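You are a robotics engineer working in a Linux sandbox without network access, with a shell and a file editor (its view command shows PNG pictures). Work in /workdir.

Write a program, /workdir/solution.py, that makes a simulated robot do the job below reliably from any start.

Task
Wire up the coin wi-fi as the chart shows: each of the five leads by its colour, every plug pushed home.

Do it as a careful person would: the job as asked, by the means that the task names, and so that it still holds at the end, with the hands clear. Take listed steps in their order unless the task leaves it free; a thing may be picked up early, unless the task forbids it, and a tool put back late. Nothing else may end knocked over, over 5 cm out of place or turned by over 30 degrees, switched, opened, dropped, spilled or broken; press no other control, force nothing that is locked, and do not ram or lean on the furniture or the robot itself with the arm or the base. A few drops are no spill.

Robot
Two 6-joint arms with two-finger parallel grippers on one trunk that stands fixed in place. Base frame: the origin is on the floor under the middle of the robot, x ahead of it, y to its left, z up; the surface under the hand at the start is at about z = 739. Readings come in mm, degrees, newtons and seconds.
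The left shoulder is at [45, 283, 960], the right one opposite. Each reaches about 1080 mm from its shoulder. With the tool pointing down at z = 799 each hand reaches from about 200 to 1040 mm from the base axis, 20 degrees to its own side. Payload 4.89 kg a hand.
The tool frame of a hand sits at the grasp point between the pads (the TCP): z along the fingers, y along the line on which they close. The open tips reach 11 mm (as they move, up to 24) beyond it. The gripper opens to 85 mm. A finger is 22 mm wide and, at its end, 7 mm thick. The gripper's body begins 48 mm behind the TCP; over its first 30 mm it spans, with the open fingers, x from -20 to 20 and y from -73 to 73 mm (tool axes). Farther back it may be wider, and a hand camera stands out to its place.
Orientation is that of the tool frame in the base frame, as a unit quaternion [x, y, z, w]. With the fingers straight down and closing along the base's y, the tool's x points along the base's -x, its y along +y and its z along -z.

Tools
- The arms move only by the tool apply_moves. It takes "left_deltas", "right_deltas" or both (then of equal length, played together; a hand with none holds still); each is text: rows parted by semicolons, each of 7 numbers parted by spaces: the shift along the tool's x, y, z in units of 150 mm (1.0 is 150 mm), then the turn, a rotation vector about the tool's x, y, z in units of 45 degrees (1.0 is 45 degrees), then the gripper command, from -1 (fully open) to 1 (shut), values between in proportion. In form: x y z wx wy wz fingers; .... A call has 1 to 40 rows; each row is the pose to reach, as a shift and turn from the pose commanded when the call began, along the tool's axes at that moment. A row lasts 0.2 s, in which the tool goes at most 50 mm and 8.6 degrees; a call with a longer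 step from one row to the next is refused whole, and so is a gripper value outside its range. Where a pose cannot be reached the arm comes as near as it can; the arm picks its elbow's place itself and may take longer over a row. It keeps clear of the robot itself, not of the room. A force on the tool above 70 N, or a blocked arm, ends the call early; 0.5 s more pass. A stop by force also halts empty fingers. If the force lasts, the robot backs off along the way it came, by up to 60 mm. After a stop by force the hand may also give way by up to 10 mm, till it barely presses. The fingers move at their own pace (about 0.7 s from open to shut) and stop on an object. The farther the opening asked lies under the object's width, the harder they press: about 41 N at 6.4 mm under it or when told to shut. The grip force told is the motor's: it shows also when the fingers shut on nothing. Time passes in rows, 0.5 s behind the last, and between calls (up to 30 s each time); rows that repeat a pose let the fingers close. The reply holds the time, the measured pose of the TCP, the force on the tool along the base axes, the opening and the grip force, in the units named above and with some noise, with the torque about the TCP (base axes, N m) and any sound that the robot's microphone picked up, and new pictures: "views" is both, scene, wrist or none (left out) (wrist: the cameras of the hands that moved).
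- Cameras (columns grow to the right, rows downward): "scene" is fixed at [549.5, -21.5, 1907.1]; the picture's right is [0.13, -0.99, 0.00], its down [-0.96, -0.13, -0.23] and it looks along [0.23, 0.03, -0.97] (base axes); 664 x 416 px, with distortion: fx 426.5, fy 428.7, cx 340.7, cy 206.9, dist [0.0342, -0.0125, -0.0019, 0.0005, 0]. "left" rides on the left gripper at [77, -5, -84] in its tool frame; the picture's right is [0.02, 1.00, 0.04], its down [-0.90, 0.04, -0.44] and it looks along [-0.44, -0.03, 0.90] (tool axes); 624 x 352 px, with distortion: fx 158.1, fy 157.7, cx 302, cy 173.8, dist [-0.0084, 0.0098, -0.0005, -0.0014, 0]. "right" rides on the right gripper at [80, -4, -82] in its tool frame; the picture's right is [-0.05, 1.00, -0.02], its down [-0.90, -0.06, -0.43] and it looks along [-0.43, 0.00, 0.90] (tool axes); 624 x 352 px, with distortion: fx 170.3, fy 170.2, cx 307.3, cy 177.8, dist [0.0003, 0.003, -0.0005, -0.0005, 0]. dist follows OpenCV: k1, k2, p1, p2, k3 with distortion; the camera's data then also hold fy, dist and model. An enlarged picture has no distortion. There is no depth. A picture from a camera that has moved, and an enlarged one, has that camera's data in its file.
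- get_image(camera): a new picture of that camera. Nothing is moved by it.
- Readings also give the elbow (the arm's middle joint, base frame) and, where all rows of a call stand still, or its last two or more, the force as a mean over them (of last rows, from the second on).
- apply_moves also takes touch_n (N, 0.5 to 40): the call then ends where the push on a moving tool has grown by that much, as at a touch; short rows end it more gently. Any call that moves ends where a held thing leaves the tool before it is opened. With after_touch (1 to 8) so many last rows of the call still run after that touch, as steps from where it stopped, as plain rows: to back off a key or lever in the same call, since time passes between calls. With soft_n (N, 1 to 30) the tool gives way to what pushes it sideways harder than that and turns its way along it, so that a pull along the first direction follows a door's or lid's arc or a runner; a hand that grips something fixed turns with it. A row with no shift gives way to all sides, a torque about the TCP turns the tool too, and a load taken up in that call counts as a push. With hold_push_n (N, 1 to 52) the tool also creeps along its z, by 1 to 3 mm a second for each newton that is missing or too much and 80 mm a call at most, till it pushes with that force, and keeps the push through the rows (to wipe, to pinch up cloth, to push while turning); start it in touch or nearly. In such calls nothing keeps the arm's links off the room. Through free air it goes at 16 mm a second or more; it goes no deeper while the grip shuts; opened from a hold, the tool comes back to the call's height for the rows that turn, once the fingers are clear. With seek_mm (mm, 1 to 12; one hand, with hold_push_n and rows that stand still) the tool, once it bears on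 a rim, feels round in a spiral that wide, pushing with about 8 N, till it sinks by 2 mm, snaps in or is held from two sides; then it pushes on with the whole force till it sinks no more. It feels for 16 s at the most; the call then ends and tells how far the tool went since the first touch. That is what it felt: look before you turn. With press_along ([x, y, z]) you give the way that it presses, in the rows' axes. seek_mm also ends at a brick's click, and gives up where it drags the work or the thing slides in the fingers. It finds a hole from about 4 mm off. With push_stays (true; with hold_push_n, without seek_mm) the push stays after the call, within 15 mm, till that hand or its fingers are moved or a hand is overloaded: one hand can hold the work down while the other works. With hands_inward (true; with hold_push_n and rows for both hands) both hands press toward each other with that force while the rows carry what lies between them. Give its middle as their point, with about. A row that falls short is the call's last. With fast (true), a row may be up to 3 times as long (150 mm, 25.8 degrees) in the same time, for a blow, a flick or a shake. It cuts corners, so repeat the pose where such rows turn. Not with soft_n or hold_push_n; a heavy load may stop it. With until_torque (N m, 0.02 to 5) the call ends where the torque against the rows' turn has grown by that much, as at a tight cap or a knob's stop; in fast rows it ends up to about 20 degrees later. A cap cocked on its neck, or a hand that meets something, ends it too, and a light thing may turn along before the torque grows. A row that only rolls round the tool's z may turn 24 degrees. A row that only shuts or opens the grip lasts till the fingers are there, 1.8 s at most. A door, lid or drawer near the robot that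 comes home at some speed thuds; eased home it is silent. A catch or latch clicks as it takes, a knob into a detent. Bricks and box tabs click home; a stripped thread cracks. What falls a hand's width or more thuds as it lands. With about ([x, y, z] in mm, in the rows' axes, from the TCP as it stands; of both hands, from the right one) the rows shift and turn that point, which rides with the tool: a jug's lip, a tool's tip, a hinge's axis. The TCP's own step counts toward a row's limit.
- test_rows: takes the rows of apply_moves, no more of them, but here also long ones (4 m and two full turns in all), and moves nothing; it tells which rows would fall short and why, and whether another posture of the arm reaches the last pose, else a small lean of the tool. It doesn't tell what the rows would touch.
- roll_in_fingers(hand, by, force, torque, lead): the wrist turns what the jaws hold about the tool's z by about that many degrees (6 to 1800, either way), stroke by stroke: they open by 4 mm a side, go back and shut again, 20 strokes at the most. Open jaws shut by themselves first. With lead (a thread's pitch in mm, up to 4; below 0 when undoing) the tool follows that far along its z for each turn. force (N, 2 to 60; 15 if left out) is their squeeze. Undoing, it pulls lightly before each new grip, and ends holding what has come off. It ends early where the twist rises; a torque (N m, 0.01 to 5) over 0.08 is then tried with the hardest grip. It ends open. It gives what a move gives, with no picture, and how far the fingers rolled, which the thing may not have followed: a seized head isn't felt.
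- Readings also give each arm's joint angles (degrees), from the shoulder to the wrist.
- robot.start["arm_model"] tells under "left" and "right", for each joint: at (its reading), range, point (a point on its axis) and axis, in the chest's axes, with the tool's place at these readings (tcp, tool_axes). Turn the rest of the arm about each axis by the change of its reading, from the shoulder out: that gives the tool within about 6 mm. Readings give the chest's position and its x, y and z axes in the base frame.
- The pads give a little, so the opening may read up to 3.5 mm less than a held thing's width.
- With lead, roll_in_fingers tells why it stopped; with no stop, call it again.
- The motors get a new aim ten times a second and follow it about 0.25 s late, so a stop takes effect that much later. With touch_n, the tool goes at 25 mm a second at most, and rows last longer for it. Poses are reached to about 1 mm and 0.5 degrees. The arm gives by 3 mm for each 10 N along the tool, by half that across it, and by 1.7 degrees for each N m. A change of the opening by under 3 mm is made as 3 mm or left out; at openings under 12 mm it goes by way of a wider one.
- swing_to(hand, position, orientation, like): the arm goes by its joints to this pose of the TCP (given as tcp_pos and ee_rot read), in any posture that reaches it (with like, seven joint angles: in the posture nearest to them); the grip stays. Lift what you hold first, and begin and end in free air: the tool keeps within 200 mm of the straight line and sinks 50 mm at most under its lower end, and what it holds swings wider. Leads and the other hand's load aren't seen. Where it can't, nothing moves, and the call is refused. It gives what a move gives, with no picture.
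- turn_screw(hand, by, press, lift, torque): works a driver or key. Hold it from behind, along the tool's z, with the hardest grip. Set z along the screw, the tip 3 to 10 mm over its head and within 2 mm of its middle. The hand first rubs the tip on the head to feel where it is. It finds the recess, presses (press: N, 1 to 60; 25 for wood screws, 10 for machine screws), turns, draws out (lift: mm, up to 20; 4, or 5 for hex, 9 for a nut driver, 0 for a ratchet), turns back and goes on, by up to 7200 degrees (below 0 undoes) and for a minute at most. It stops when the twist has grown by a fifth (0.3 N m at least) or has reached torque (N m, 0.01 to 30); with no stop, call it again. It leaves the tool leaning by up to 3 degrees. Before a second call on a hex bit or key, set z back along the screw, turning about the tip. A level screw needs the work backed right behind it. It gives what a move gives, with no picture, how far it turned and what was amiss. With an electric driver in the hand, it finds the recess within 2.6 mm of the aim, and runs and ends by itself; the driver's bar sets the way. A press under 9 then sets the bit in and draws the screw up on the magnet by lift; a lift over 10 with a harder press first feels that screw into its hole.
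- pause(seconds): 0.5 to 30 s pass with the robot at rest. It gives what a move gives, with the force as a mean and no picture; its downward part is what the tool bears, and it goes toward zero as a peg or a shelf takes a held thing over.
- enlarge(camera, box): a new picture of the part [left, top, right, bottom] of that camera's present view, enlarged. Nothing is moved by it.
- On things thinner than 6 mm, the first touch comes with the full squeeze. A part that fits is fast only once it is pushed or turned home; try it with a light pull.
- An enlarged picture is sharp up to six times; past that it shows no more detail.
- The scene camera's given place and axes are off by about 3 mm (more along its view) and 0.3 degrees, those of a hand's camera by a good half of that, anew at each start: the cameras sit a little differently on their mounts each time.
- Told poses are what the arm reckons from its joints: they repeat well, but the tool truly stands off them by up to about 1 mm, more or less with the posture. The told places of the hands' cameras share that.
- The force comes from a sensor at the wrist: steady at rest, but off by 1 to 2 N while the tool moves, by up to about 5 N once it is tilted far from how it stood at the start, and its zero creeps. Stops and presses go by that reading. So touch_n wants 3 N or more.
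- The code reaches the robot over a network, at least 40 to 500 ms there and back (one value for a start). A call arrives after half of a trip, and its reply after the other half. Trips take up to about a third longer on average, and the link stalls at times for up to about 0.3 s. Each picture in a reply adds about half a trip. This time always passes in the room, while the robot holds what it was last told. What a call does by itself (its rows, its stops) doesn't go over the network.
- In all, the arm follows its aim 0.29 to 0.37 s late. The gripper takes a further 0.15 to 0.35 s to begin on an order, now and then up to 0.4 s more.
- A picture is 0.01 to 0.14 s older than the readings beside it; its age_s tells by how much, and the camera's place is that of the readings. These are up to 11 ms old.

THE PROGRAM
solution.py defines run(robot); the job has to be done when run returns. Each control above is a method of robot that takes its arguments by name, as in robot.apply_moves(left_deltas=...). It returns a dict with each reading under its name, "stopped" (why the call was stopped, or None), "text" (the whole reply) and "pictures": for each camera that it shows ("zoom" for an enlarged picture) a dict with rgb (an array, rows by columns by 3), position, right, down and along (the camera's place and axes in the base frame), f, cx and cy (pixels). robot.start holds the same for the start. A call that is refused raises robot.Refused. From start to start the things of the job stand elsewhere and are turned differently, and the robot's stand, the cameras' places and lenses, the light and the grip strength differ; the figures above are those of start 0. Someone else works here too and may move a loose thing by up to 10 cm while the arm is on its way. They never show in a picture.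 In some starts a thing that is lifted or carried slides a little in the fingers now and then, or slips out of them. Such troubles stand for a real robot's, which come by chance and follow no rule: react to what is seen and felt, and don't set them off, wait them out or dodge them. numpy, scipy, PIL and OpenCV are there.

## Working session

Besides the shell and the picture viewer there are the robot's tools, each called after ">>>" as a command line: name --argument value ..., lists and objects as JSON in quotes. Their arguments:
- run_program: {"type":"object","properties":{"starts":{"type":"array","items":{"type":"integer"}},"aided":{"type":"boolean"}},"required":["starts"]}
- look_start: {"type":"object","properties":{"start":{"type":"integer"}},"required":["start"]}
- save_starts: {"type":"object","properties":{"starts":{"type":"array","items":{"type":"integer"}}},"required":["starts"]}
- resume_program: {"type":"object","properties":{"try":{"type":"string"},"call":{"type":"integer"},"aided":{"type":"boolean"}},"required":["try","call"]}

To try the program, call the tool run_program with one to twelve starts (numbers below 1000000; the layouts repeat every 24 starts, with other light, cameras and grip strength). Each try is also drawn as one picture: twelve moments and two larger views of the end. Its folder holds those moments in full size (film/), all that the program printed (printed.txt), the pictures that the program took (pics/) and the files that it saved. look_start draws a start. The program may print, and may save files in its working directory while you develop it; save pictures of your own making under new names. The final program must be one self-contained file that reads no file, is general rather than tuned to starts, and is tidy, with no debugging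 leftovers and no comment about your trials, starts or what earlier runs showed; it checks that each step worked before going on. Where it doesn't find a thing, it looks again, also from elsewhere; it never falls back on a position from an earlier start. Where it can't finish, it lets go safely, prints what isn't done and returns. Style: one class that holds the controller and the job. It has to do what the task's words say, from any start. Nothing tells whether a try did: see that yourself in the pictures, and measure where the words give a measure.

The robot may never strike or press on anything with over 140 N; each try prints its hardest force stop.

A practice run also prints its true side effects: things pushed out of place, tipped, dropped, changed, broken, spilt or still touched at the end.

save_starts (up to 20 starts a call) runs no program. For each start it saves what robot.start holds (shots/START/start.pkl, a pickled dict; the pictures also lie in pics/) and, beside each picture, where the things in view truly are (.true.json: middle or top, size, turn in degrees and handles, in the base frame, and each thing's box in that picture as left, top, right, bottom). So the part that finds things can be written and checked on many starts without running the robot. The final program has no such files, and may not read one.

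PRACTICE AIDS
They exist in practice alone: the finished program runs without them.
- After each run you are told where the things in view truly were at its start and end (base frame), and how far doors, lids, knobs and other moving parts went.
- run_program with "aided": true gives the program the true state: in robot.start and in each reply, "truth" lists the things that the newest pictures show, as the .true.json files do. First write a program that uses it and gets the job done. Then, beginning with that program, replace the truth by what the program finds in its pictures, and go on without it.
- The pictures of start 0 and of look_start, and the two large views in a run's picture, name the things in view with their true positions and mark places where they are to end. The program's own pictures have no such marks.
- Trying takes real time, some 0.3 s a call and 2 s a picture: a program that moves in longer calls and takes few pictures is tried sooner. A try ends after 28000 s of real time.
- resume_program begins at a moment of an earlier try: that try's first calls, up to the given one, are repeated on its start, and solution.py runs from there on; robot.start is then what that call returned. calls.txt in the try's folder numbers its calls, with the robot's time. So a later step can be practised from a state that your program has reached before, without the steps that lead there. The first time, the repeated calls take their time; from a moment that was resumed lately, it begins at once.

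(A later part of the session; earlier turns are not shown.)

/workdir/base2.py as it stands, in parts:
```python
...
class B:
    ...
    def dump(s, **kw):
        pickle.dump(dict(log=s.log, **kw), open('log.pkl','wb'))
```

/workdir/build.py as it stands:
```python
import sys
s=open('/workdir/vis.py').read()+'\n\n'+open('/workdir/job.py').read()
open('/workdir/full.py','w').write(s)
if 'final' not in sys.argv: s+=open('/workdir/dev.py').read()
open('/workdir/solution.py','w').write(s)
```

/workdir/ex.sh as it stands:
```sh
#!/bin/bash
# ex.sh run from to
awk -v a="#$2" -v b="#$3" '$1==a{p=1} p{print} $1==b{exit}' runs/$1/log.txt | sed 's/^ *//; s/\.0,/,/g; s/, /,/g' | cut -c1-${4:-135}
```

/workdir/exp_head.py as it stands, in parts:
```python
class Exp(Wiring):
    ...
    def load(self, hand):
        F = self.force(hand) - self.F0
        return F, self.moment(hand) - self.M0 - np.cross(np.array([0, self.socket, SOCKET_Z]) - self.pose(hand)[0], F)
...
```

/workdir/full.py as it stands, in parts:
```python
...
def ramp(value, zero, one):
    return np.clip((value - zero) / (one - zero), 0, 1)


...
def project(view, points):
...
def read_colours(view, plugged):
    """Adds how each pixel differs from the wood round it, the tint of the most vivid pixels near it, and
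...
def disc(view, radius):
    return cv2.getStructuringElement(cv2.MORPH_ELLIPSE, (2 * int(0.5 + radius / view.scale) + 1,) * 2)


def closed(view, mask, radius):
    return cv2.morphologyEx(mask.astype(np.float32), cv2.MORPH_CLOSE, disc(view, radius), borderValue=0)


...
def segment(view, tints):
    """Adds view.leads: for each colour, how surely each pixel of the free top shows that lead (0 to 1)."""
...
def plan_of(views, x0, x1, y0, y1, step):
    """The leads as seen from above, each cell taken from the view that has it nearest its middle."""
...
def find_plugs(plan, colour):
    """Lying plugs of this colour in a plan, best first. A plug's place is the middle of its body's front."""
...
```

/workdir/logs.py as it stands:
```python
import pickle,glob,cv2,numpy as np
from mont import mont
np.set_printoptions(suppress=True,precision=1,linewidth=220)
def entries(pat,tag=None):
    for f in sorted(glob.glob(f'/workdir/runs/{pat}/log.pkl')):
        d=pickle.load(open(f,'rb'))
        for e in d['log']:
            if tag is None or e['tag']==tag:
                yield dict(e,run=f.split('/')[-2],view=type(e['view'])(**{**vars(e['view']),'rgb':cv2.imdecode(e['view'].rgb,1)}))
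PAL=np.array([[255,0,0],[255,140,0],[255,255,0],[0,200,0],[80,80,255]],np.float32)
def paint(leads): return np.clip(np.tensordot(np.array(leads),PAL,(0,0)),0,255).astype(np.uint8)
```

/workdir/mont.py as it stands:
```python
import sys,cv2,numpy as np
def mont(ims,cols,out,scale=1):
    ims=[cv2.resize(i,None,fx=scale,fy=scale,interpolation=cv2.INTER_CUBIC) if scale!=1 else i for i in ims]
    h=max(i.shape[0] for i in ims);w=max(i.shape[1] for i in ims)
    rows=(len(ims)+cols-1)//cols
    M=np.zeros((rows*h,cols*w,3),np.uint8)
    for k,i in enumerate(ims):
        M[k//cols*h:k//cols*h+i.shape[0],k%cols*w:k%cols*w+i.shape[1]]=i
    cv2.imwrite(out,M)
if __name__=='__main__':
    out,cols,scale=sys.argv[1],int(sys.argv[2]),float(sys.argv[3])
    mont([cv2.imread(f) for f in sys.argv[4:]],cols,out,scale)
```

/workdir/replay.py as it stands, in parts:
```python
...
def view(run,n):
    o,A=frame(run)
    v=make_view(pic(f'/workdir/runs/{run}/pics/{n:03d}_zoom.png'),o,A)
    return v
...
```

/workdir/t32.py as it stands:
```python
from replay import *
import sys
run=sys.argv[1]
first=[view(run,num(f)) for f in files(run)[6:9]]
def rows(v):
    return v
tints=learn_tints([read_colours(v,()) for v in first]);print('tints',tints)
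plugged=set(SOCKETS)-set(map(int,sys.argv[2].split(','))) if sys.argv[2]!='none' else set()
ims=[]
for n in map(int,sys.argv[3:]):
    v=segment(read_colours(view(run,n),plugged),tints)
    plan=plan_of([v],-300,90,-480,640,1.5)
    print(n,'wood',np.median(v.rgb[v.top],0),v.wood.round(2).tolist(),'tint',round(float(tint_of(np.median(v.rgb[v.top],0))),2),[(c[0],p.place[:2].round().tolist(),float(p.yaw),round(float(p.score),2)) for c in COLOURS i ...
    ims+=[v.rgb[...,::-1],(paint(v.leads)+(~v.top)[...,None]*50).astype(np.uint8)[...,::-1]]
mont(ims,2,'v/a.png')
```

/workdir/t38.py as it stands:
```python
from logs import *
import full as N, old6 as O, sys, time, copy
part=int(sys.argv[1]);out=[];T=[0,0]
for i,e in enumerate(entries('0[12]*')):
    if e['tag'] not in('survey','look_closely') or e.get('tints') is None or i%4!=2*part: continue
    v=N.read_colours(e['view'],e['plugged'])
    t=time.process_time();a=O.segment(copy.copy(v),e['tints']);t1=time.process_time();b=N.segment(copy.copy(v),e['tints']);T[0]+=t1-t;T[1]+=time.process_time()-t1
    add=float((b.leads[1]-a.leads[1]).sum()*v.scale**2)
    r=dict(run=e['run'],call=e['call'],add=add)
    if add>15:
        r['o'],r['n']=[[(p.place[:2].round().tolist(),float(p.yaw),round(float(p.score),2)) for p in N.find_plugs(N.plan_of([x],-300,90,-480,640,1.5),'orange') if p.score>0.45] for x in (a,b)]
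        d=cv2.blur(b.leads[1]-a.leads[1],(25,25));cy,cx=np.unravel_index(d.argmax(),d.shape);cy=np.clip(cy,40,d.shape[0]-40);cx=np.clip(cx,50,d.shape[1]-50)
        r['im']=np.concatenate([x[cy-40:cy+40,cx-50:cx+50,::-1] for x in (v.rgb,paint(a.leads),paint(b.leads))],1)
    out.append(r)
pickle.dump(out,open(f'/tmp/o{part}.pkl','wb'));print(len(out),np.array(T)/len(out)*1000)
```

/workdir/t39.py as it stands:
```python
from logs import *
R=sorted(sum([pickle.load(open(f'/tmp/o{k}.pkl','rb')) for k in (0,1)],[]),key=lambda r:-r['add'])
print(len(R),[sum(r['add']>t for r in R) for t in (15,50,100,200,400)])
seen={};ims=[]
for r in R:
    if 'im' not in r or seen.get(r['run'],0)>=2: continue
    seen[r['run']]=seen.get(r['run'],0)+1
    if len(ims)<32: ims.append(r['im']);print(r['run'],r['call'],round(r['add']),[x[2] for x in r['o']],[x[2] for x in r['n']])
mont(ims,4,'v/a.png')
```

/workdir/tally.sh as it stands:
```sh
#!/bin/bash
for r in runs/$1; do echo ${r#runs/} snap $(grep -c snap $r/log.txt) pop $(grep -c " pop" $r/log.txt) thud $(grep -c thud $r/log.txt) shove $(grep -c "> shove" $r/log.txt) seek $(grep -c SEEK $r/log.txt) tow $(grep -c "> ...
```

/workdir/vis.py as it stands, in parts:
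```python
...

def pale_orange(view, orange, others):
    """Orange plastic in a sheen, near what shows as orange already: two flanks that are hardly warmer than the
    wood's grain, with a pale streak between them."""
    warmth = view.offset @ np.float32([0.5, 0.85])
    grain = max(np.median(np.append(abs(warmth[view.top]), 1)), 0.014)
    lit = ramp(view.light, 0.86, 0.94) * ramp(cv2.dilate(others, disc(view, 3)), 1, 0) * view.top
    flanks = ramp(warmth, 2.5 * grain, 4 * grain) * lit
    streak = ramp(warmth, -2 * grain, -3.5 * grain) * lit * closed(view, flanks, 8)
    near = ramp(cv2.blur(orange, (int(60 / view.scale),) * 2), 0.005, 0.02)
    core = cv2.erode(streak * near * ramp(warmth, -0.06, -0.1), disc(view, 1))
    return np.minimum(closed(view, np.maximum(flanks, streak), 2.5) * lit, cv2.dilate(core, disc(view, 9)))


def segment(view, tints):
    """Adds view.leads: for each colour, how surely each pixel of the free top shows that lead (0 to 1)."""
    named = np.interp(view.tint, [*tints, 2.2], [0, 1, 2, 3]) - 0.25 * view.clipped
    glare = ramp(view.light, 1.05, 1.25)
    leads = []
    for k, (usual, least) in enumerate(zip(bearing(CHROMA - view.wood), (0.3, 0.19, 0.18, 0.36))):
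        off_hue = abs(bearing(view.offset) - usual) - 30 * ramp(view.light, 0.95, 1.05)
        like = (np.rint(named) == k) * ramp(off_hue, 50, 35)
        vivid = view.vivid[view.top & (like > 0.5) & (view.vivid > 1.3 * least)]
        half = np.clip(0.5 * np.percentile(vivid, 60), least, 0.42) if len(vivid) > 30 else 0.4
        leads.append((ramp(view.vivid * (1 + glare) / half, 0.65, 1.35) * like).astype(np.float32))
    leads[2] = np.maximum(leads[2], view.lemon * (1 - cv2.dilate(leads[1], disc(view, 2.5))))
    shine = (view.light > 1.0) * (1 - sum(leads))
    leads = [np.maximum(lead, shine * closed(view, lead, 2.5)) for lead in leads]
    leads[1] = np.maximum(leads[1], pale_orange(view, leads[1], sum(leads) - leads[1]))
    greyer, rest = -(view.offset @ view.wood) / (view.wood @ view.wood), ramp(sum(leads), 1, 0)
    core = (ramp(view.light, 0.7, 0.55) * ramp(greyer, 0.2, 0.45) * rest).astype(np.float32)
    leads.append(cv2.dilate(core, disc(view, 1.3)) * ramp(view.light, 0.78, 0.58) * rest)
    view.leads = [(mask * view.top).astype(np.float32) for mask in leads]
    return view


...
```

>>> run_program --starts '[2021,2024,3012,3039,3101,3000,3051,3052,3042,3025,3092,3016]'

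```text
start 2021: the program ran to its end; ended at 976 s after 473 calls; force stops 0; side effects: none; picture: runs/037_start2021/film.png
truly, at the start (base frame, mm): red lead middle [640.0, 87.0, 748.0]; red plug middle [717.0, 85.0, 751.0], turned -157.0 degrees; red plug middle [709.0, -37.0, 751.0], turned -142.0 degrees; yellow lead middle [694.0, -74.0, 750.0]; yellow plug middle [787.0, -50.0, 751.0], turned -120.0 degrees; yellow plug middle [800.0, -147.0, 751.0], turned -106.0 degrees; black lead middle [628.0, -202.0, 749.0]; black plug middle [742.0, -162.0, 751.0], turned -100.0 degrees; black plug middle [715.0, -280.0, 751.0], turned -109.0 degrees; orange lead middle [651.0, -278.0, 751.0]; orange plug middle [771.0, -310.0, 751.0], turned -99.0 degrees; orange plug middle [695.0, -358.0, 751.0], turned -138.0 degrees; green lead middle [626.0, -481.0, 748.0]; green plug middle [706.0, -402.0, 751.0], turned -73.0 degrees; green plug middle [747.0, -521.0, 751.0], turned -98.0 degrees
truly, at the end (base frame, mm): red lead middle [765.0, 33.0, 768.0]; red plug middle [871.0, 89.0, 790.0], turned -98.0 degrees; red plug middle [852.0, -44.0, 790.0], turned -98.0 degrees; yellow lead middle [773.0, -78.0, 767.0]; yellow plug middle [866.0, 39.0, 789.0], turned -98.0 degrees; yellow plug middle [829.0, -218.0, 790.0], turned -99.0 degrees; black lead middle [741.0, -172.0, 768.0]; black plug middle [845.0, -94.0, 790.0], turned -98.0 degrees; black plug middle [820.0, -267.0, 789.0], turned -97.0 degrees; orange lead middle [745.0, -259.0, 768.0]; orange plug middle [838.0, -144.0, 790.0], turned -97.0 degrees; orange plug middle [801.0, -396.0, 790.0], turned -98.0 degrees; green lead middle [707.0, -369.0, 767.0]; green plug middle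 [814.0, -317.0, 789.0], turned -98.0 degrees; green plug middle [796.0, -446.0, 790.0], turned -98.0 degrees
plugged 10 setbacks 2

start 2024: the program ran to its end; ended at 835 s after 377 calls; force stops 0; side effects: none; picture: runs/037_start2024/film.png
truly, at the start (base frame, mm): red lead middle [757.0, 152.0, 736.0]; red plug middle [836.0, 205.0, 739.0], turned -102.0 degrees; red plug middle [877.0, 121.0, 739.0], turned -81.0 degrees; yellow lead middle [715.0, 34.0, 736.0]; yellow plug middle [813.0, 26.0, 739.0], turned -152.0 degrees; yellow plug middle [753.0, -102.0, 739.0], turned -152.0 degrees; black lead middle [623.0, -210.0, 738.0]; black plug middle [735.0, -167.0, 739.0], turned -114.0 degrees; black plug middle [706.0, -302.0, 740.0], turned -107.0 degrees; orange lead middle [685.0, -276.0, 736.0]; orange plug middle [796.0, -270.0, 739.0], turned -92.0 degrees; orange plug middle [768.0, -327.0, 739.0], turned -88.0 degrees; green lead middle [550.0, -408.0, 736.0]; green plug middle [651.0, -363.0, 739.0], turned -84.0 degrees; green plug middle [655.0, -461.0, 739.0], turned -93.0 degrees
truly, at the end (base frame, mm): red lead middle [790.0, 13.0, 757.0]; red plug middle [900.0, 61.0, 778.0], turned -102.0 degrees; red plug middle [872.0, -71.0, 778.0], turned -102.0 degrees; yellow lead middle [788.0, -100.0, 763.0]; yellow plug middle [892.0, 12.0, 778.0], turned -101.0 degrees; yellow plug middle [838.0, -243.0, 778.0], turned -102.0 degrees; black lead middle [753.0, -192.0, 756.0]; black plug middle [862.0, -120.0, 778.0], turned -102.0 degrees; black plug middle [826.0, -291.0, 778.0], turned -101.0 degrees; orange lead middle [753.0, -278.0, 754.0]; orange plug middle [852.0, -169.0, 778.0], turned -101.0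 degrees; orange plug middle [800.0, -418.0, 778.0], turned -103.0 degrees; green lead middle [708.0, -382.0, 756.0]; green plug middle [818.0, -340.0, 778.0], turned -101.0 degrees; green plug middle [791.0, -468.0, 778.0], turned -102.0 degrees
plugged 10 setbacks 0

start 3012: the program ran to its end; ended at 979 s after 459 calls; force stops 0; side effects: none; picture: runs/037_start3012/film.png
truly, at the start (base frame, mm): red lead middle [634.0, 149.0, 743.0]; red plug middle [694.0, 239.0, 745.0], turned -59.0 degrees; red plug middle [751.0, 158.0, 745.0], turned -81.0 degrees; yellow lead middle [702.0, 142.0, 742.0]; yellow plug middle [794.0, 212.0, 745.0], turned -79.0 degrees; yellow plug middle [813.0, 114.0, 745.0], turned -79.0 degrees; black lead middle [757.0, 36.0, 742.0]; black plug middle [855.0, 75.0, 745.0], turned -106.0 degrees; black plug middle [856.0, -51.0, 745.0], turned -114.0 degrees; orange lead middle [654.0, -139.0, 743.0]; orange plug middle [752.0, -94.0, 745.0], turned -85.0 degrees; orange plug middle [757.0, -155.0, 745.0], turned -75.0 degrees; green lead middle [657.0, -188.0, 742.0]; green plug middle [783.0, -134.0, 745.0], turned -89.0 degrees; green plug middle [729.0, -280.0, 745.0], turned -113.0 degrees
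truly, at the end (base frame, mm): red lead middle [778.0, 206.0, 761.0]; red plug middle [877.0, 275.0, 783.0], turned -92.0 degrees; red plug middle [872.0, 141.0, 783.0], turned -93.0 degrees; yellow lead middle [795.0, 97.0, 769.0]; yellow plug middle [878.0, 225.0, 784.0], turned -92.0 degrees; yellow plug middle [868.0, -35.0, 784.0], turned -92.0 degrees; black lead middle [774.0, 7.0, 761.0]; black plug middle [871.0, 90.0, 784.0], turned -92.0 degrees; black plug middle [864.0, -84.0, 784.0], turned -92.0 degrees; orange lead middle [784.0, -84.0, 771.0]; orange plug middle [868.0, 40.0, 783.0], turned -92.0 degrees; orange plug middle [859.0, -214.0, 784.0], turned -93.0 degrees; green lead middle [762.0, -197.0, 762.0]; green plug middle [864.0, -134.0, 784.0], turned -92.0 degrees; green plug middle [859.0, -264.0, 784.0], turned -92.0 degrees
plugged 10 setbacks 1

start 3039: the program ran to its end; ended at 961 s after 456 calls; force stops 0; side effects: none; picture: runs/037_start3039/film.png
truly, at the start (base frame, mm): red lead middle [661.0, 564.0, 739.0]; red plug middle [776.0, 570.0, 742.0], turned -119.0 degrees; red plug middle [707.0, 440.0, 742.0], turned -143.0 degrees; yellow lead middle [625.0, 330.0, 739.0]; yellow plug middle [734.0, 311.0, 742.0], turned -124.0 degrees; yellow plug middle [687.0, 230.0, 742.0], turned -127.0 degrees; black lead middle [634.0, 129.0, 739.0]; black plug middle [720.0, 201.0, 742.0], turned -69.0 degrees; black plug middle [737.0, 139.0, 742.0], turned -60.0 degrees; orange lead middle [720.0, 11.0, 739.0]; orange plug middle [768.0, 121.0, 742.0], turned -45.0 degrees; orange plug middle [851.0, -53.0, 742.0], turned -102.0 degrees; green lead middle [720.0, 1.0, 740.0]; green plug middle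 [836.0, 52.0, 742.0], turned -98.0 degrees; green plug middle [797.0, -106.0, 742.0], turned -123.0 degrees
truly, at the end (base frame, mm): red lead middle [694.0, 358.0, 759.0]; red plug middle [772.0, 447.0, 780.0], turned -76.0 degrees; red plug middle [805.0, 316.0, 781.0], turned -76.0 degrees; yellow lead middle [745.0, 256.0, 758.0]; yellow plug middle [786.0, 399.0, 781.0], turned -75.0 degrees; yellow plug middle [849.0, 147.0, 781.0], turned -77.0 degrees; black lead middle [747.0, 160.0, 758.0]; black plug middle [817.0, 268.0, 780.0], turned -76.0 degrees; black plug middle [858.0, 98.0, 780.0], turned -77.0 degrees; orange lead middle [785.0, 75.0, 760.0]; orange plug middle [829.0, 218.0, 780.0], turned -74.0 degrees; orange plug middle [890.0, -28.0, 781.0], turned -77.0 degrees; green lead middle [795.0, -36.0, 760.0]; green plug middle [873.0, 50.0, 781.0], turned -76.0 degrees; green plug middle [904.0, -76.0, 781.0], turned -76.0 degrees
plugged 10 setbacks 1

start 3101: the program ran to its end; ended at 801 s after 393 calls; force stops 0; side effects: none; picture: runs/037_start3101/film.png
truly, at the start (base frame, mm): red lead middle [640.0, 87.0, 748.0]; red plug middle [717.0, 84.0, 751.0], turned -157.0 degrees; red plug middle [709.0, -37.0, 751.0], turned -142.0 degrees; yellow lead middle [694.0, -74.0, 750.0]; yellow plug middle [787.0, -50.0, 751.0], turned -120.0 degrees; yellow plug middle [800.0, -148.0, 751.0], turned -106.0 degrees; black lead middle [628.0, -202.0, 749.0]; black plug middle [742.0, -163.0, 751.0], turned -100.0 degrees; black plug middle [715.0, -280.0, 751.0], turned -109.0 degrees; orange lead middle [651.0, -278.0, 751.0]; orange plug middle [770.0, -310.0, 751.0], turned -99.0 degrees; orange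 plug middle [695.0, -359.0, 751.0], turned -138.0 degrees; green lead middle [626.0, -481.0, 748.0]; green plug middle [706.0, -403.0, 751.0], turned -73.0 degrees; green plug middle [747.0, -521.0, 751.0], turned -98.0 degrees
truly, at the end (base frame, mm): red lead middle [765.0, 34.0, 767.0]; red plug middle [871.0, 89.0, 790.0], turned -98.0 degrees; red plug middle [852.0, -45.0, 789.0], turned -98.0 degrees; yellow lead middle [773.0, -79.0, 769.0]; yellow plug middle [866.0, 39.0, 790.0], turned -98.0 degrees; yellow plug middle [829.0, -218.0, 790.0], turned -99.0 degrees; black lead middle [743.0, -181.0, 771.0]; black plug middle [845.0, -94.0, 790.0], turned -98.0 degrees; black plug middle [820.0, -267.0, 790.0], turned -98.0 degrees; orange lead middle [746.0, -257.0, 766.0]; orange plug middle [838.0, -144.0, 790.0], turned -98.0 degrees; orange plug middle [801.0, -396.0, 789.0], turned -99.0 degrees; green lead middle [707.0, -370.0, 768.0]; green plug middle [814.0, -317.0, 790.0], turned -98.0 degrees; green plug middle [796.0, -445.0, 790.0], turned -98.0 degrees
plugged 10 setbacks 0

start 3000: the program ran to its end; ended at 874 s after 408 calls; force stops 0; side effects: none; picture: runs/037_start3000/film.png
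truly, at the start (base frame, mm): red lead middle [671.0, 235.0, 742.0]; red plug middle [779.0, 286.0, 745.0], turned -77.0 degrees; red plug middle [764.0, 218.0, 745.0], turned -69.0 degrees; yellow lead middle [720.0, 73.0, 742.0]; yellow plug middle [812.0, 86.0, 745.0], turned -95.0 degrees; yellow plug middle [832.0, 50.0, 745.0], turned -86.0 degrees; black lead middle [683.0, -108.0, 745.0]; black plug middle [760.0, -29.0, 745.0], turned -55.0 degrees; black plug middle [776.0, -95.0, 746.0], turned -55.0 degrees; orange lead middle [655.0, -193.0, 744.0]; orange plug middle [765.0, -162.0, 746.0], turned -99.0 degrees; orange plug middle [748.0, -258.0, 745.0], turned -101.0 degrees; green lead middle [665.0, -290.0, 743.0]; green plug middle [776.0, -339.0, 745.0], turned -137.0 degrees; green plug middle [696.0, -392.0, 745.0], turned -129.0 degrees
truly, at the end (base frame, mm): red lead middle [789.0, 142.0, 762.0]; red plug middle [895.0, 197.0, 784.0], turned -98.0 degrees; red plug middle [876.0, 63.0, 784.0], turned -98.0 degrees; yellow lead middle [795.0, 29.0, 768.0]; yellow plug middle [890.0, 147.0, 784.0], turned -97.0 degrees; yellow plug middle [855.0, -110.0, 784.0], turned -98.0 degrees; black lead middle [774.0, -67.0, 757.0]; black plug middle [870.0, 13.0, 784.0], turned -97.0 degrees; black plug middle [846.0, -160.0, 785.0], turned -96.0 degrees; orange lead middle [771.0, -147.0, 772.0]; orange plug middle [863.0, -36.0, 784.0], turned -98.0 degrees; orange plug middle [829.0, -289.0, 784.0], turned -99.0 degrees; green lead middle [737.0, -254.0, 763.0]; green plug middle [841.0, -210.0, 784.0], turned -97.0 degrees; green plug middle [824.0, -339.0, 784.0], turned -98.0 degrees
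plugged 10 setbacks 1

start 3051: the program ran to its end; ended at 895 s after 394 calls; force stops 0; side effects: none; picture: runs/037_start3051/film.png
truly, at the start (base frame, mm): red lead middle [706.0, 258.0, 739.0]; red plug middle [781.0, 357.0, 742.0], turned -62.0 degrees; red plug middle [818.0, 237.0, 742.0], turned -69.0 degrees; yellow lead middle [728.0, 67.0, 739.0]; yellow plug middle [816.0, 148.0, 742.0], turned -69.0 degrees; yellow plug middle [843.0, 13.0, 742.0], turned -95.0 degrees; black lead middle [741.0, 19.0, 740.0]; black plug middle [841.0, 107.0, 742.0], turned -66.0 degrees; black plug middle [839.0, -33.0, 742.0], turned -82.0 degrees; orange lead middle [710.0, -194.0, 739.0]; orange plug middle [811.0, -155.0, 742.0], turned -104.0 degrees; orange plug middle [802.0, -281.0, 742.0], turned -89.0 degrees; green lead middle [627.0, -179.0, 740.0]; green plug middle [731.0, -154.0, 742.0], turned -99.0 degrees; green plug middle [724.0, -182.0, 742.0], turned -65.0 degrees
truly, at the end (base frame, mm): red lead middle [810.0, 235.0, 759.0]; red plug middle [915.0, 289.0, 781.0], turned -97.0 degrees; red plug middle [899.0, 155.0, 781.0], turned -97.0 degrees; yellow lead middle [822.0, 118.0, 757.0]; yellow plug middle [911.0, 239.0, 781.0], turned -97.0 degrees; yellow plug middle [879.0, -19.0, 781.0], turned -97.0 degrees; black lead middle [790.0, 29.0, 758.0]; black plug middle [892.0, 105.0, 781.0], turned -97.0 degrees; black plug middle [871.0, -69.0, 781.0], turned -97.0 degrees; orange lead middle [794.0, -63.0, 763.0]; orange plug middle [886.0, 55.0, 781.0], turned -95.0 degrees; orange plug middle [855.0, -198.0, 781.0], turned -98.0 degrees; green lead middle [760.0, -170.0, 760.0]; green plug middle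 [867.0, -119.0, 782.0], turned -96.0 degrees; green plug middle [851.0, -247.0, 781.0], turned -97.0 degrees
plugged 10 setbacks 0

start 3052: the program ran to its end; ended at 806 s after 371 calls; force stops 0; side effects: none; picture: runs/037_start3052/film.png
truly, at the start (base frame, mm): red lead middle [719.0, 379.0, 737.0]; red plug middle [823.0, 321.0, 740.0], turned -128.0 degrees; red plug middle [740.0, 277.0, 740.0], turned -146.0 degrees; yellow lead middle [677.0, 131.0, 737.0]; yellow plug middle [793.0, 172.0, 740.0], turned -82.0 degrees; yellow plug middle [767.0, 69.0, 740.0], turned -98.0 degrees; black lead middle [679.0, -86.0, 738.0]; black plug middle [729.0, 41.0, 740.0], turned -48.0 degrees; black plug middle [804.0, -136.0, 740.0], turned -87.0 degrees; orange lead middle [690.0, -127.0, 737.0]; orange plug middle [747.0, -34.0, 740.0], turned -84.0 degrees; orange plug middle [823.0, -187.0, 740.0], turned -100.0 degrees; green lead middle [714.0, -262.0, 737.0]; green plug middle [817.0, -264.0, 740.0], turned -123.0 degrees; green plug middle [800.0, -348.0, 740.0], turned -117.0 degrees
truly, at the end (base frame, mm): red lead middle [753.0, 215.0, 757.0]; red plug middle [851.0, 281.0, 779.0], turned -91.0 degrees; red plug middle [850.0, 146.0, 779.0], turned -91.0 degrees; yellow lead middle [773.0, 102.0, 765.0]; yellow plug middle [852.0, 231.0, 779.0], turned -90.0 degrees; yellow plug middle [849.0, -29.0, 780.0], turned -91.0 degrees; black lead middle [755.0, 8.0, 757.0]; black plug middle [849.0, 96.0, 779.0], turned -91.0 degrees; black plug middle [847.0, -79.0, 779.0], turned -91.0 degrees; orange lead middle [772.0, -82.0, 757.0]; orange plug middle [848.0, 46.0, 779.0], turned -91.0 degrees; orange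 plug middle [845.0, -209.0, 779.0], turned -91.0 degrees; green lead middle [748.0, -192.0, 758.0]; green plug middle [848.0, -129.0, 779.0], turned -91.0 degrees; green plug middle [847.0, -259.0, 779.0], turned -91.0 degrees
plugged 10 setbacks 0

start 3042: the program ran to its end; ended at 891 s after 417 calls; force stops 0; side effects: none; picture: runs/037_start3042/film.png
truly, at the start (base frame, mm): red lead middle [815.0, 36.0, 742.0]; red plug middle [951.0, 30.0, 745.0], turned -105.0 degrees; red plug middle [859.0, -37.0, 745.0], turned -92.0 degrees; yellow lead middle [622.0, -178.0, 742.0]; yellow plug middle [732.0, -159.0, 745.0], turned -105.0 degrees; yellow plug middle [714.0, -251.0, 745.0], turned -105.0 degrees; black lead middle [684.0, -334.0, 742.0]; black plug middle [814.0, -290.0, 745.0], turned -89.0 degrees; black plug middle [730.0, -455.0, 745.0], turned -137.0 degrees; orange lead middle [607.0, -453.0, 743.0]; orange plug middle [687.0, -375.0, 746.0], turned -88.0 degrees; orange plug middle [723.0, -530.0, 745.0], turned -97.0 degrees; green lead middle [538.0, -410.0, 743.0]; green plug middle [665.0, -440.0, 746.0], turned -125.0 degrees; green plug middle [551.0, -529.0, 745.0], turned -146.0 degrees
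truly, at the end (base frame, mm): red lead middle [776.0, -82.0, 763.0]; red plug middle [886.0, -43.0, 784.0], turned -104.0 degrees; red plug middle [853.0, -174.0, 784.0], turned -104.0 degrees; yellow lead middle [772.0, -199.0, 772.0]; yellow plug middle [876.0, -92.0, 784.0], turned -104.0 degrees; yellow plug middle [813.0, -344.0, 785.0], turned -104.0 degrees; black lead middle [730.0, -291.0, 759.0]; black plug middle [841.0, -222.0, 784.0], turned -104.0 degrees; black plug middle [799.0, -392.0, 784.0], turned -104.0 degrees; orange lead middle [725.0, -373.0, 769.0]; orange plug middle [829.0, -271.0, 784.0], turned -104.0 degrees; orange plug middle [768.0, -518.0, 784.0], turned -105.0 degrees; green lead middle [677.0, -481.0, 763.0]; green plug middle [789.0, -441.0, 784.0], turned -104.0 degrees; green plug middle [758.0, -567.0, 784.0], turned -105.0 degrees
plugged 10 setbacks 0

start 3025: the program ran to its end; ended at 891 s after 416 calls; force stops 0; side effects: none; picture: runs/037_start3025/film.png
truly, at the start (base frame, mm): red lead middle [594.0, 431.0, 748.0]; red plug middle [700.0, 506.0, 751.0], turned -57.0 degrees; red plug middle [675.0, 402.0, 751.0], turned -51.0 degrees; yellow lead middle [663.0, 267.0, 748.0]; yellow plug middle [769.0, 327.0, 751.0], turned -84.0 degrees; yellow plug middle [763.0, 227.0, 751.0], turned -81.0 degrees; black lead middle [658.0, 87.0, 748.0]; black plug middle [740.0, 102.0, 751.0], turned -116.0 degrees; black plug middle [774.0, 60.0, 751.0], turned -86.0 degrees; orange lead middle [692.0, -60.0, 748.0]; orange plug middle [755.0, 34.0, 751.0], turned -52.0 degrees; orange plug middle [793.0, -33.0, 751.0], turned -62.0 degrees; green lead middle [667.0, -156.0, 749.0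]; green plug middle [778.0, -183.0, 751.0], turned -107.0 degrees; green plug middle [729.0, -239.0, 751.0], turned -118.0 degrees
truly, at the end (base frame, mm): red lead middle [701.0, 324.0, 769.0]; red plug middle [783.0, 406.0, 789.0], turned -78.0 degrees; red plug middle [810.0, 274.0, 790.0], turned -78.0 degrees; yellow lead middle [744.0, 214.0, 777.0]; yellow plug middle [795.0, 358.0, 790.0], turned -78.0 degrees; yellow plug middle [848.0, 103.0, 789.0], turned -78.0 degrees; black lead middle [747.0, 122.0, 766.0]; black plug middle [821.0, 225.0, 790.0], turned -78.0 degrees; black plug middle [856.0, 54.0, 790.0], turned -79.0 degrees; orange lead middle [781.0, 35.0, 772.0]; orange plug middle [831.0, 176.0, 790.0], turned -78.0 degrees; orange plug middle [882.0, -73.0, 789.0], turned -79.0 degrees; green lead middle [783.0, -74.0, 768.0]; green plug middle [868.0, 5.0, 790.0], turned -78.0 degrees; green plug middle [894.0, -122.0, 790.0], turned -78.0 degrees
plugged 10 setbacks 0

start 3092: the program ran to its end; ended at 844 s after 392 calls; force stops 0; side effects: none; picture: runs/037_start3092/film.png
truly, at the start (base frame, mm): red lead middle [643.0, 311.0, 741.0]; red plug middle [730.0, 325.0, 744.0], turned -120.0 degrees; red plug middle [750.0, 244.0, 744.0], turned -104.0 degrees; yellow lead middle [645.0, 80.0, 741.0]; yellow plug middle [757.0, 124.0, 744.0], turned -118.0 degrees; yellow plug middle [731.0, 10.0, 744.0], turned -82.0 degrees; black lead middle [720.0, -109.0, 741.0]; black plug middle [799.0, -62.0, 744.0], turned -91.0 degrees; black plug middle [843.0, -124.0, 744.0], turned -80.0 degrees; orange lead middle [741.0, -128.0, 744.0]; orange plug middle [830.0, -52.0, 745.0], turned -94.0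 degrees; orange plug middle [850.0, -169.0, 744.0], turned -72.0 degrees; green lead middle [805.0, -381.0, 741.0]; green plug middle [850.0, -273.0, 744.0], turned -53.0 degrees; green plug middle [935.0, -383.0, 744.0], turned -71.0 degrees
truly, at the end (base frame, mm): red lead middle [750.0, 167.0, 762.0]; red plug middle [836.0, 248.0, 783.0], turned -82.0 degrees; red plug middle [856.0, 115.0, 783.0], turned -82.0 degrees; yellow lead middle [787.0, 57.0, 768.0]; yellow plug middle [845.0, 199.0, 783.0], turned -81.0 degrees; yellow plug middle [883.0, -58.0, 783.0], turned -82.0 degrees; black lead middle [785.0, -40.0, 762.0]; black plug middle [863.0, 65.0, 783.0], turned -82.0 degrees; black plug middle [889.0, -108.0, 783.0], turned -82.0 degrees; orange lead middle [813.0, -126.0, 770.0]; orange plug middle [871.0, 15.0, 783.0], turned -81.0 degrees; orange plug middle [908.0, -237.0, 783.0], turned -82.0 degrees; green lead middle [809.0, -236.0, 761.0]; green plug middle [898.0, -157.0, 783.0], turned -81.0 degrees; green plug middle [917.0, -286.0, 783.0], turned -82.0 degrees
plugged 10 setbacks 0

start 3016: the program ran to its end; ended at 827 s after 382 calls; force stops 0; side effects: none; picture: runs/037_start3016/film.png
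truly, at the start (base frame, mm): red lead middle [623.0, 114.0, 738.0]; red plug middle [673.0, 211.0, 740.0], turned -55.0 degrees; red plug middle [723.0, 156.0, 740.0], turned -34.0 degrees; yellow lead middle [673.0, 118.0, 737.0]; yellow plug middle [753.0, 202.0, 740.0], turned -70.0 degrees; yellow plug middle [788.0, 108.0, 740.0], turned -70.0 degrees; black lead middle [751.0, -76.0, 737.0]; black plug middle [837.0, -35.0, 740.0], turned -97.0 degrees; black plug middle [863.0, -85.0, 740.0], turned -62.0 degrees; orange lead middle [736.0, 22.0, 738.0]; orange plug middle [854.0, -4.0, 740.0], turned -131.0 degrees; orange plug middle [789.0, -58.0, 740.0], turned -107.0 degrees; green lead middle [837.0, -428.0, 737.0]; green plug middle [861.0, -306.0, 740.0], turned -26.0 degrees; green plug middle [896.0, -365.0, 740.0], turned -4.0 degrees
truly, at the end (base frame, mm): red lead middle [734.0, 186.0, 755.0]; red plug middle [817.0, 269.0, 779.0], turned -80.0 degrees; red plug middle [840.0, 136.0, 779.0], turned -80.0 degrees; yellow lead middle [775.0, 79.0, 759.0]; yellow plug middle [827.0, 220.0, 779.0], turned -80.0 degrees; yellow plug middle [872.0, -36.0, 779.0], turned -80.0 degrees; black lead middle [792.0, -43.0, 755.0]; black plug middle [849.0, 87.0, 779.0], turned -80.0 degrees; black plug middle [879.0, -86.0, 780.0], turned -80.0 degrees; orange lead middle [804.0, -92.0, 761.0]; orange plug middle [858.0, 37.0, 779.0], turned -80.0 degrees; orange plug middle [901.0, -213.0, 779.0], turned -81.0 degrees; green lead middle [803.0, -215.0, 758.0]; green plug middle [889.0, -135.0, 779.0], turned -80.0 degrees; green plug middle [912.0, -263.0, 779.0], turned -80.0 degrees
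plugged 10 setbacks 0
```

```bash
cd /workdir && ./tally.sh '031*' && python summ.py -b runs/031* | cut -c1-170
```

```text
031* snap pop thud shove seek tow putdown pressgrep: runs/031*/log.txt: No such file or directory
grep: runs/031*/log.txt: No such file or directory
grep: runs/031*/log.txt: No such file or directory
grep: runs/031*/log.txt: No such file or directory
grep: runs/031*/log.txt: No such file or directory
grep: runs/031*/log.txt: No such file or directory
grep: runs/031*/log.txt: No such file or directory
grep: runs/031*/log.txt: No such file or directory
tail: cannot open 'runs/031*/printed.txt' for reading: No such file or directory
Traceback (most recent call last):
  File "/workdir/summ.py", line 5, in <module>
    L=open(d+'/log.txt').read().split('\n');out=None;ctx=[];homes=[];n=0
      ~~~~^^^^^^^^^^^^^^
FileNotFoundError: [Errno 2] No such file or directory: 'runs/031*/log.txt'
```

```bash
cd /workdir && ./tally.sh '037*' && python summ.py -b runs/037* | cut -c1-150
```

```text
037_start2021 snap 10 pop 0 thud 0 shove 0 seek 0 tow 3 putdown 0 press 1 plugged 10 setbacks 2
037_start2024 snap 10 pop 0 thud 0 shove 0 seek 0 tow 1 putdown 0 press 0 plugged 10 setbacks 0
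037_start3000 snap 10 pop 0 thud 0 shove 0 seek 0 tow 2 putdown 0 press 0 plugged 10 setbacks 1
037_start3012 snap 10 pop 0 thud 0 shove 0 seek 0 tow 4 putdown 0 press 0 plugged 10 setbacks 1
037_start3016 snap 10 pop 0 thud 0 shove 0 seek 0 tow 1 putdown 0 press 0 plugged 10 setbacks 0
037_start3025 snap 10 pop 0 thud 0 shove 0 seek 0 tow 3 putdown 0 press 0 plugged 10 setbacks 0
037_start3039 snap 10 pop 0 thud 0 shove 0 seek 0 tow 4 putdown 0 press 0 plugged 10 setbacks 1
037_start3042 snap 10 pop 0 thud 0 shove 0 seek 0 tow 3 putdown 0 press 0 plugged 10 setbacks 0
037_start3051 snap 10 pop 0 thud 0 shove 0 seek 0 tow 2 putdown 0 press 0 plugged 10 setbacks 0
037_start3052 snap 10 pop 0 thud 0 shove 0 seek 0 tow 1 putdown 0 press 0 plugged 10 setbacks 0
037_start3092 snap 10 pop 0 thud 0 shove 0 seek 0 tow 2 putdown 0 press 0 plugged 10 setbacks 0
037_start3101 snap 10 pop 0 thud 0 shove 0 seek 0 tow 2 putdown 0 press 0 plugged 10 setbacks 0
== runs/037_start2021
#131 b0 (-104,-25,-38) .78 TOW w12.1
#215 o125 (-50,30,8) .40 w11.7 r t18 NOFIT @-13.1 6 11 14 13*(-7.6,0.3,0.6) 19 3
#245 g-50 (-98,-146,22) .90 TOW w2.70
#334 b0 (-80,0,-38) .92 wNone FAIL
#352 b0 (-79,-1,-38) .91 wNone FAIL
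   > survey [1]
#368 b0 (-67,0,-38) .94 TOW w3.10
  home 4.0 30.0 4.2 3.2 3.5 2.8 2.8 -0.5 1.0 0.5
#459 PRESS_ON [-130]
== runs/037_start2024
#288 b0 (-87,-16,-45) .89 TOW w3.20
  home 3.2 1.8 3.5 2.2 3.0 2.5 2.5 1.2 2.2 1.8
== runs/037_start3000
#121 g-50 (-50,-193,-38) .94 TOW w2.80
#336 o125 (-53,-28,-38) .99 wNone FAIL
#354 o125 (-31,6,-8) .88 TOW w3.10
  home 0.2 0.5 1.2 0.5 2.5 1.5 1.0 1.2 1.5 1.5
== runs/037_start3012
#154 o-130 (-105,-70,15) .86 TOW w2.80
#209 g-180 (-131,-203,-22) .89 TOW w2.50
#266 y50 (-57,192,-8) .83 TOW w2.80
#320 y50 (-128,167,-38) .86 TOW w6.40
#342 r360 (-215,371,75) .85 wNone FAIL
  home 3.2 3.5 3.5 2.8 3.0 2.0 1.5 1.0 1.5 0.5
== runs/037_start3016
#27 o125 (-14,74,-52) .98 TOW w3.20
#50 o125 (-55,116,-15) .82 w12.0 l t18 NOFIT @-10.1 8 16 3 y0 y8 y4 IN?T y-2 y9 y4 IN?T 4 9 12 16 14*(-1.9,2.6,0.5) 21 4
#90 o-130 (-74,30,-8) .90 w12.0 r t18 NOFIT @-6.7 5 11 14 19 17*(1.0,-0.9,0.7) 27 1
  home -1.5 -1.2 -0.2 -1.2 -0.0 -0.8 -0.8 1.0 2.0 1.5
== runs/037_start3025
#27 y310 (-33,283,-8) .91 TOW w15.2
#240 g-50 (-127,-223,-30) .89 TOW w2.90
#327 y310 (-58,189,0) .97 TOW w2.90
  home -0.0 0.8 0.5 1.0 -0.2 -0.2 0.8 1.2 1.2 0.8
== runs/037_start3039
#121 g-50 (-35,-47,-22) .92 TOW w2.70
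#241 b175 (-109,130,38) .76 TOW w11.7
#327 g-50 (-94,-52,15) .88 TOW w2.10
#349 o125 (-84,50,52) .82 w0.00 FAIL
#401 g-50 (-83,25,38) .90 TOW w2.70
  home 0.5 1.0 1.0 1.2 0.8 0.8 1.0 0.8 1.2 1.0
== runs/037_start3042
#123 r360 (-1,427,30) .94 TOW w2.90
#307 y50 (-118,116,0) .78 TOW w2.90
#363 o125 (-120,65,52) .96 TOW w2.90
  home 0.5 1.2 1.8 1.0 1.5 0.8 0.5 0.8 2.2 1.2
== runs/037_start3051
#250 g-180 (-70,-52,-15) .93 TOW w2.00
#339 r225 (-73,283,-8) .94 TOW w11.6
  home -0.8 0.8 0.5 1.2 -0.0 -0.2 0.8 1.0 1.0 0.5
== runs/037_start3052
#253 y50 (-83,138,-38) .95 TOW w6.00
  home 0.2 1.5 1.5 1.0 1.5 1.2 1.5 0.8 1.5 0.8
== runs/037_start3092
#221 b175 (-81,56,-15) .91 TOW w11.6
#276 o-130 (-55,-53,-15) .98 TOW w3.30
  home -1.2 -0.5 -1.0 0.5 -0.5 -0.8 1.2 1.2 2.0 1.5
== runs/037_start3101
#218 b0 (-92,-56,-60) .89 TOW w3.20
#305 g-50 (-97,-146,22) .93 TOW w3.20
  home 2.8 2.5 2.2 1.8 2.5 1.8 1.0 -0.0 1.0 1.0
```

```bash
cd /workdir && export OMP_NUM_THREADS=1; cat > t41.py <<'EOF'
from logs import *
from full import *
ims=[]
for run,calls in (('037_start2021',range(214,232)),('037_start3039',range(348,372)),('037_start3016',range(55,70))):
    for e in entries(run):
        if e['call'] not in calls or e['tag'] not in('look_closely','check_hold'): continue
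        v=e['view'];print(run,e['call'],e['tag'])
        if e['tag']=='check_hold': ims.append(cv2.resize(v.rgb[...,::-1],(400,225)));continue
        segment(read_colours(v,e['plugged']),e['tints']);p=e['plug']
        print([(q.place[:2].round().tolist(),float(q.yaw),round(float(q.score),2)) for q in find_plugs(plan_of([v],-300,90,-480,640,1.5),p.colour)])
        cx,cy=project(v,p.place).astype(int);cy=np.clip(cy-15,56,v.rgb.shape[0]-56)
        ims.append(cv2.resize(np.concatenate([x[cy-56:cy+56,cx-50:cx+50,::-1] for x in (v.rgb,paint(v.leads))],1),(400,225)))
mont(ims,3,'v/a.png')
EOF
python t41.py; ./ex.sh 037_start3039 349 358 120
```

```text
037_start2021 216 look_closely
[([-53.0, 30.0], 7.5, 0.33)]
037_start2021 225 check_hold
037_start3039 351 look_closely
[([-84.0, 50.0], 52.5, 0.53)]
037_start3039 371 look_closely
[([-80.0, 55.0], 52.5, 0.53)]
037_start3016 60 check_hold
#349 r t=727 p=[-638.5,-409.7,313.5] ypr=[-13.6,0,0.1] F=[0.6,-0.9,0.2] w=26.7   
#350 l t=731 p=[-90.9,-9.1,247.0] ypr=[-0,-2.1,0.1] F=[0.3,-0.7,-0.1] w=32.4   
#351 zoom left look_closely
< look_closely [{colour=orange place=[-83.9,49.1,6.0] yaw=48.78 score=0.51 socket=125},<v>]
> pinch [left,[-99.4,31.5,26.5],M,30.00] 
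#352 l t=734 p=[-125.7,1.1,149.6] ypr=[48.9,18,-0.2] F=[-0.2,0.7,0.7] w=29.1   
#353 l t=735 p=[-114,16.1,92.7] ypr=[48.8,17.8,-0.0] F=[-0.3,0.7,0.6] w=29.1   
#354 l t=738 p=[-101.1,29.7,36.0] ypr=[48.8,17.9,-0.1] F=[1.3,-0,2.3] w=29.1   
#355 l t=741 p=[-99.2,30.7,31.1] ypr=[48.9,18.2,-0.2] F=[1,-0,2.4] w=29.7  row 9 (left hand): TOUCH 
#356 l t=742 p=[-100.4,30.2,31.4] ypr=[48.8,18.2,0.2] F=[1.3,0.1,2.0] w=29.7   
#357 l t=743 p=[-99.3,29.6,35.2] ypr=[49,18.4,-0.2] F=[1.1,-1.2,9.3] w=0.0   
< pinch 0.00
#358 l t=746 p=[-98.9,29.2,36.0] ypr=[49,18.4,-0.2] F=[-0.5,1,0.7] w=12.0   
```

View /workdir/v/a.png

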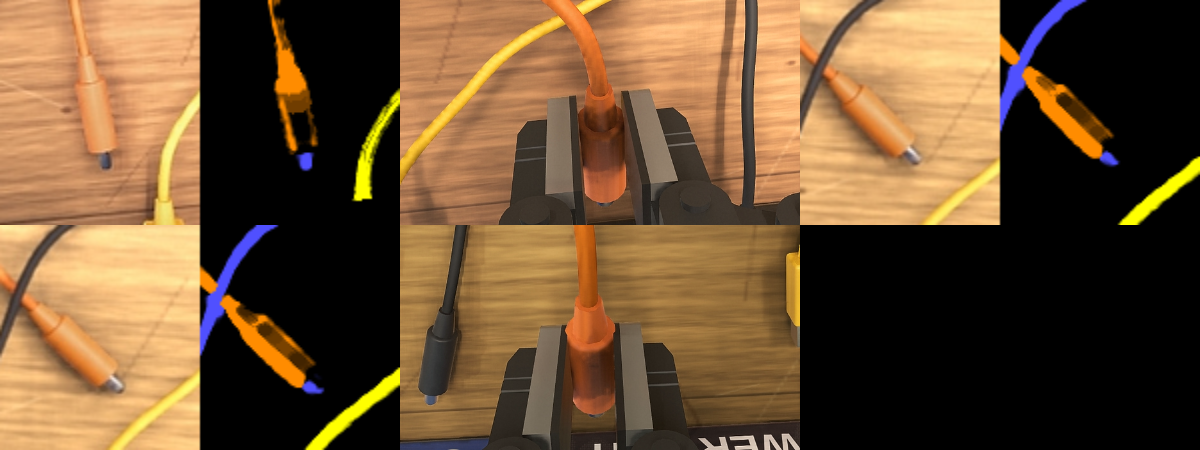

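```bash
cd /workdir && export OMP_NUM_THREADS=1; cat > t42.py <<'EOF'
from logs import *
import full as N, old6 as O, copy, sys
from full import ramp,closed,disc
def variant(fl,st,co,er):
    def f(view, orange, others):
        warmth = view.offset @ np.float32([0.5, 0.85])
        grain = max(np.median(np.append(abs(warmth[view.top]), 1)), 0.014)
        lit = ramp(view.light, 0.86, 0.94) * ramp(cv2.dilate(others, disc(view, 3)), 1, 0) * view.top
        flanks = ramp(warmth, fl[0] * grain, fl[1] * grain) * lit
        streak = ramp(warmth, st[0] * grain, st[1] * grain) * lit * closed(view, flanks, 8)
        near = ramp(cv2.blur(orange, (int(60 / view.scale),) * 2), 0.005, 0.02)
        cue = ramp(warmth, *co) if co[0]<0 else ramp(closed(view,warmth*lit,8)-warmth,*co)
        core = cv2.erode(streak * near * cue, disc(view, er))
        return np.minimum(closed(view, np.maximum(flanks, streak), 2.5) * lit, cv2.dilate(core, disc(view, 9)))
    return f
V=[lambda v,o,x:o,variant((2.5,4),(-2,-3.5),(-.06,-.1),1),variant((2.5,4),(-1,-2.5),(-.03,-.06),1),variant((2.5,4),(0,-1.5),(.12,.17),1),variant((2.5,4),(2,0),(.11,.15),1)]
part=int(sys.argv[1]);out=[]
for i,e in enumerate(entries('0[123]*')):
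    if e['tag'] not in('survey','look_closely') or e.get('tints') is None or {125,-130}<=e['plugged']: continue
    if (i%2!=part if e['run'] in('037_start2021','037_start3039','037_start3012','037_start3101','013_start26','029_start210') else i%10!=5*part): continue
    v=N.read_colours(e['view'],e['plugged']);r=[];base=None
    for f in V:
        N.pale_orange=f;x=N.segment(copy.copy(v),e['tints'])
        base=x.leads[1] if base is None else base
        add=float((x.leads[1]-base).sum()*v.scale**2)
        r.append((add,[(p.place,p.score) for p in N.find_plugs(N.plan_of([x],-300,90,-480,640,1.5),'orange')] if add>15 or not r else r[0][1]))
    out.append((e['run'],e['call'],2-len({125,-130}&e['plugged']),r))
pickle.dump(out,open(f'/tmp/p{part}.pkl','wb'))
EOF
(timeout 560 python t42.py 0 & timeout 560 python t42.py 1; wait); cat > t43.py <<'EOF'
import pickle,numpy as np
R=sum([pickle.load(open(f'/tmp/p{k}.pkl','rb')) for k in (0,1)],[]);print(len(R))
for k in range(5):
    best=np.array([([s for _,s in r[k][1]]+[0])[0] for *_,r in R]);extra=np.array([([s for _,s in r[k][1]]+[0]*3)[n] for _,_,n,r in R]);add=np.array([r[k][0] for *_,r in R])
    b0=np.array([sum([s for _,s in r[k][1]][:n])-sum([s for _,s in r[0][1]][:n]) for _,_,n,r in R])
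    print(k,'best>.6',(best>.6).sum(),'>.75',(best>.75).sum(),'false>.55',(extra>.55).sum(),'>.65',(extra>.65).sum(),'useless add>60',((add>60)&(b0<0.1)).sum(),'worse',(b0<-0.05).sum(),[round(float(r[k][1][0][1]),2) if r[k][1] else 0 for run,c,_,r in R if (run[-4:],c) in(('2021',216),('3039',351),('3039',371))])
EOF
python t43.py
```

```text
1016
0 best>.6 653 >.75 604 false>.55 20 >.65 1 useless add>60 0 worse 0 [0, 0.53, 0.53]
1 best>.6 665 >.75 615 false>.55 20 >.65 1 useless add>60 6 worse 0 [0.33, 0.53, 0.53]
2 best>.6 671 >.75 625 false>.55 21 >.65 1 useless add>60 52 worse 11 [0.57, 0.53, 0.53]
3 best>.6 682 >.75 637 false>.55 20 >.65 1 useless add>60 14 worse 2 [0.78, 0.67, 0.53]
4 best>.6 691 >.75 647 false>.55 21 >.65 1 useless add>60 26 worse 5 [0.93, 0.9, 0.9]
```

```bash
cd /workdir && export OMP_NUM_THREADS=1; cp vis.py vis_v7.py; python - <<'EOF'
s=open('vis.py').read()
a=s.index('def pale_orange(');b=s.index('def segment(view, tints):')
s=s[:a]+'''def pale_orange(view, orange, others):
    """Orange plastic in a sheen, near what shows as orange already: two flanks that are only a little warmer than
    the wood's grain, with a paler streak between them."""
    warmth = view.offset @ np.float32([0.5, 0.85])
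    grain = max(np.median(np.append(abs(warmth[view.top]), 1)), 0.014)
    lit = ramp(view.light, 0.86, 0.94) * ramp(cv2.dilate(others, disc(view, 3)), 1, 0) * view.top
    flanks = ramp(warmth, 2.5 * grain, 4 * grain) * lit
    streak = ramp(warmth, 2 * grain, 0) * ramp(view.light, 0.93, 0.98) * lit * closed(view, flanks, 8)
    near = ramp(cv2.blur(orange, (int(60 / view.scale),) * 2), 0.005, 0.02)
    core = cv2.erode(streak * near * ramp(closed(view, warmth * lit, 8) - warmth, 0.11, 0.15), disc(view, 1))
    return np.minimum(closed(view, np.maximum(flanks, streak), 2.5) * lit, cv2.dilate(core, disc(view, 9)))


'''+s[b:]
open('vis.py','w').write(s)
EOF
python build.py; python t41.py | grep '^\['; python t32.py 030_start2021 125 531 565 678 789 547 557 599 609 666 709 719 740 771 781 810 837 847 584 694 822 | sed 's/wood.*tint [0-9.]*//' | cut -d')' -f1 | awk '{printf "%s:%s ",$1,$NF}'; echo;  (timeout 500 python t38.py 0 & timeout 500 python t38.py 1; wait); sed -i 's/len(ims)<32/len(ims)<24/' t39.py; python t39.py
```

```text
[([-49.0, 30.0], 7.5, 0.93)]
[([-84.0, 52.0], 52.5, 0.9)]
[([-80.0, 55.0], 52.5, 0.9)]
tints:0.6] 531:0.88 565:0.95 678:0.92 789:0.86 547:0.95 557:0.96 599:0.9 609:0.89 666:0.67 709:0.88 719:0.92 740:0.9 771:0.79 781:0.88 810:0.88 837:0.89 847:0.95 584:0.9 694:0.9 822:0.92 
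1488 [13.9 35.7]
1483 [14.  35.7]
2971 [104, 61, 35, 11, 0]
013_start26 307 307 [0.54] [0.96]
028_start200 119 286 [0.96, 0.95, 0.56] [0.96, 0.95, 0.56]
029_start209 308 275 [0.6, 0.51] [0.64, 0.6, 0.53]
013_start26 272 269 [0.52] [0.97, 0.52]
029_start210 390 241 [0.65] [0.98]
027_start1037 218 241 [] []
029_start210 324 234 [0.69, 0.57] [0.95, 0.69]
017_start1018 378 229 [] []
014_start47 283 210 [] []
017_start1018 118 195 [0.99] [0.99]
012_start26 499 186 [0.95] [0.91]
027_start1034 91 155 [0.84, 0.82] [0.99, 0.93]
014_start47 124 154 [0.99, 0.93] [0.99, 0.89]
027_start1035 333 136 [] []
025_start67 233 135 [] []
013_start37 221 134 [0.95, 0.87] [0.95, 0.87]
027_start1035 244 115 [] []
029_start218 390 109 [0.84, 0.55] [0.84, 0.55]
027_start1037 282 108 [0.45] [0.45]
011_start34 146 100 [] []
011_start34 125 91 [] []
024_start65 1521 83 [0.75] [0.65]
016_start51 332 82 [0.97, 0.48] [0.97, 0.48]
016_start51 393 80 [] []
```

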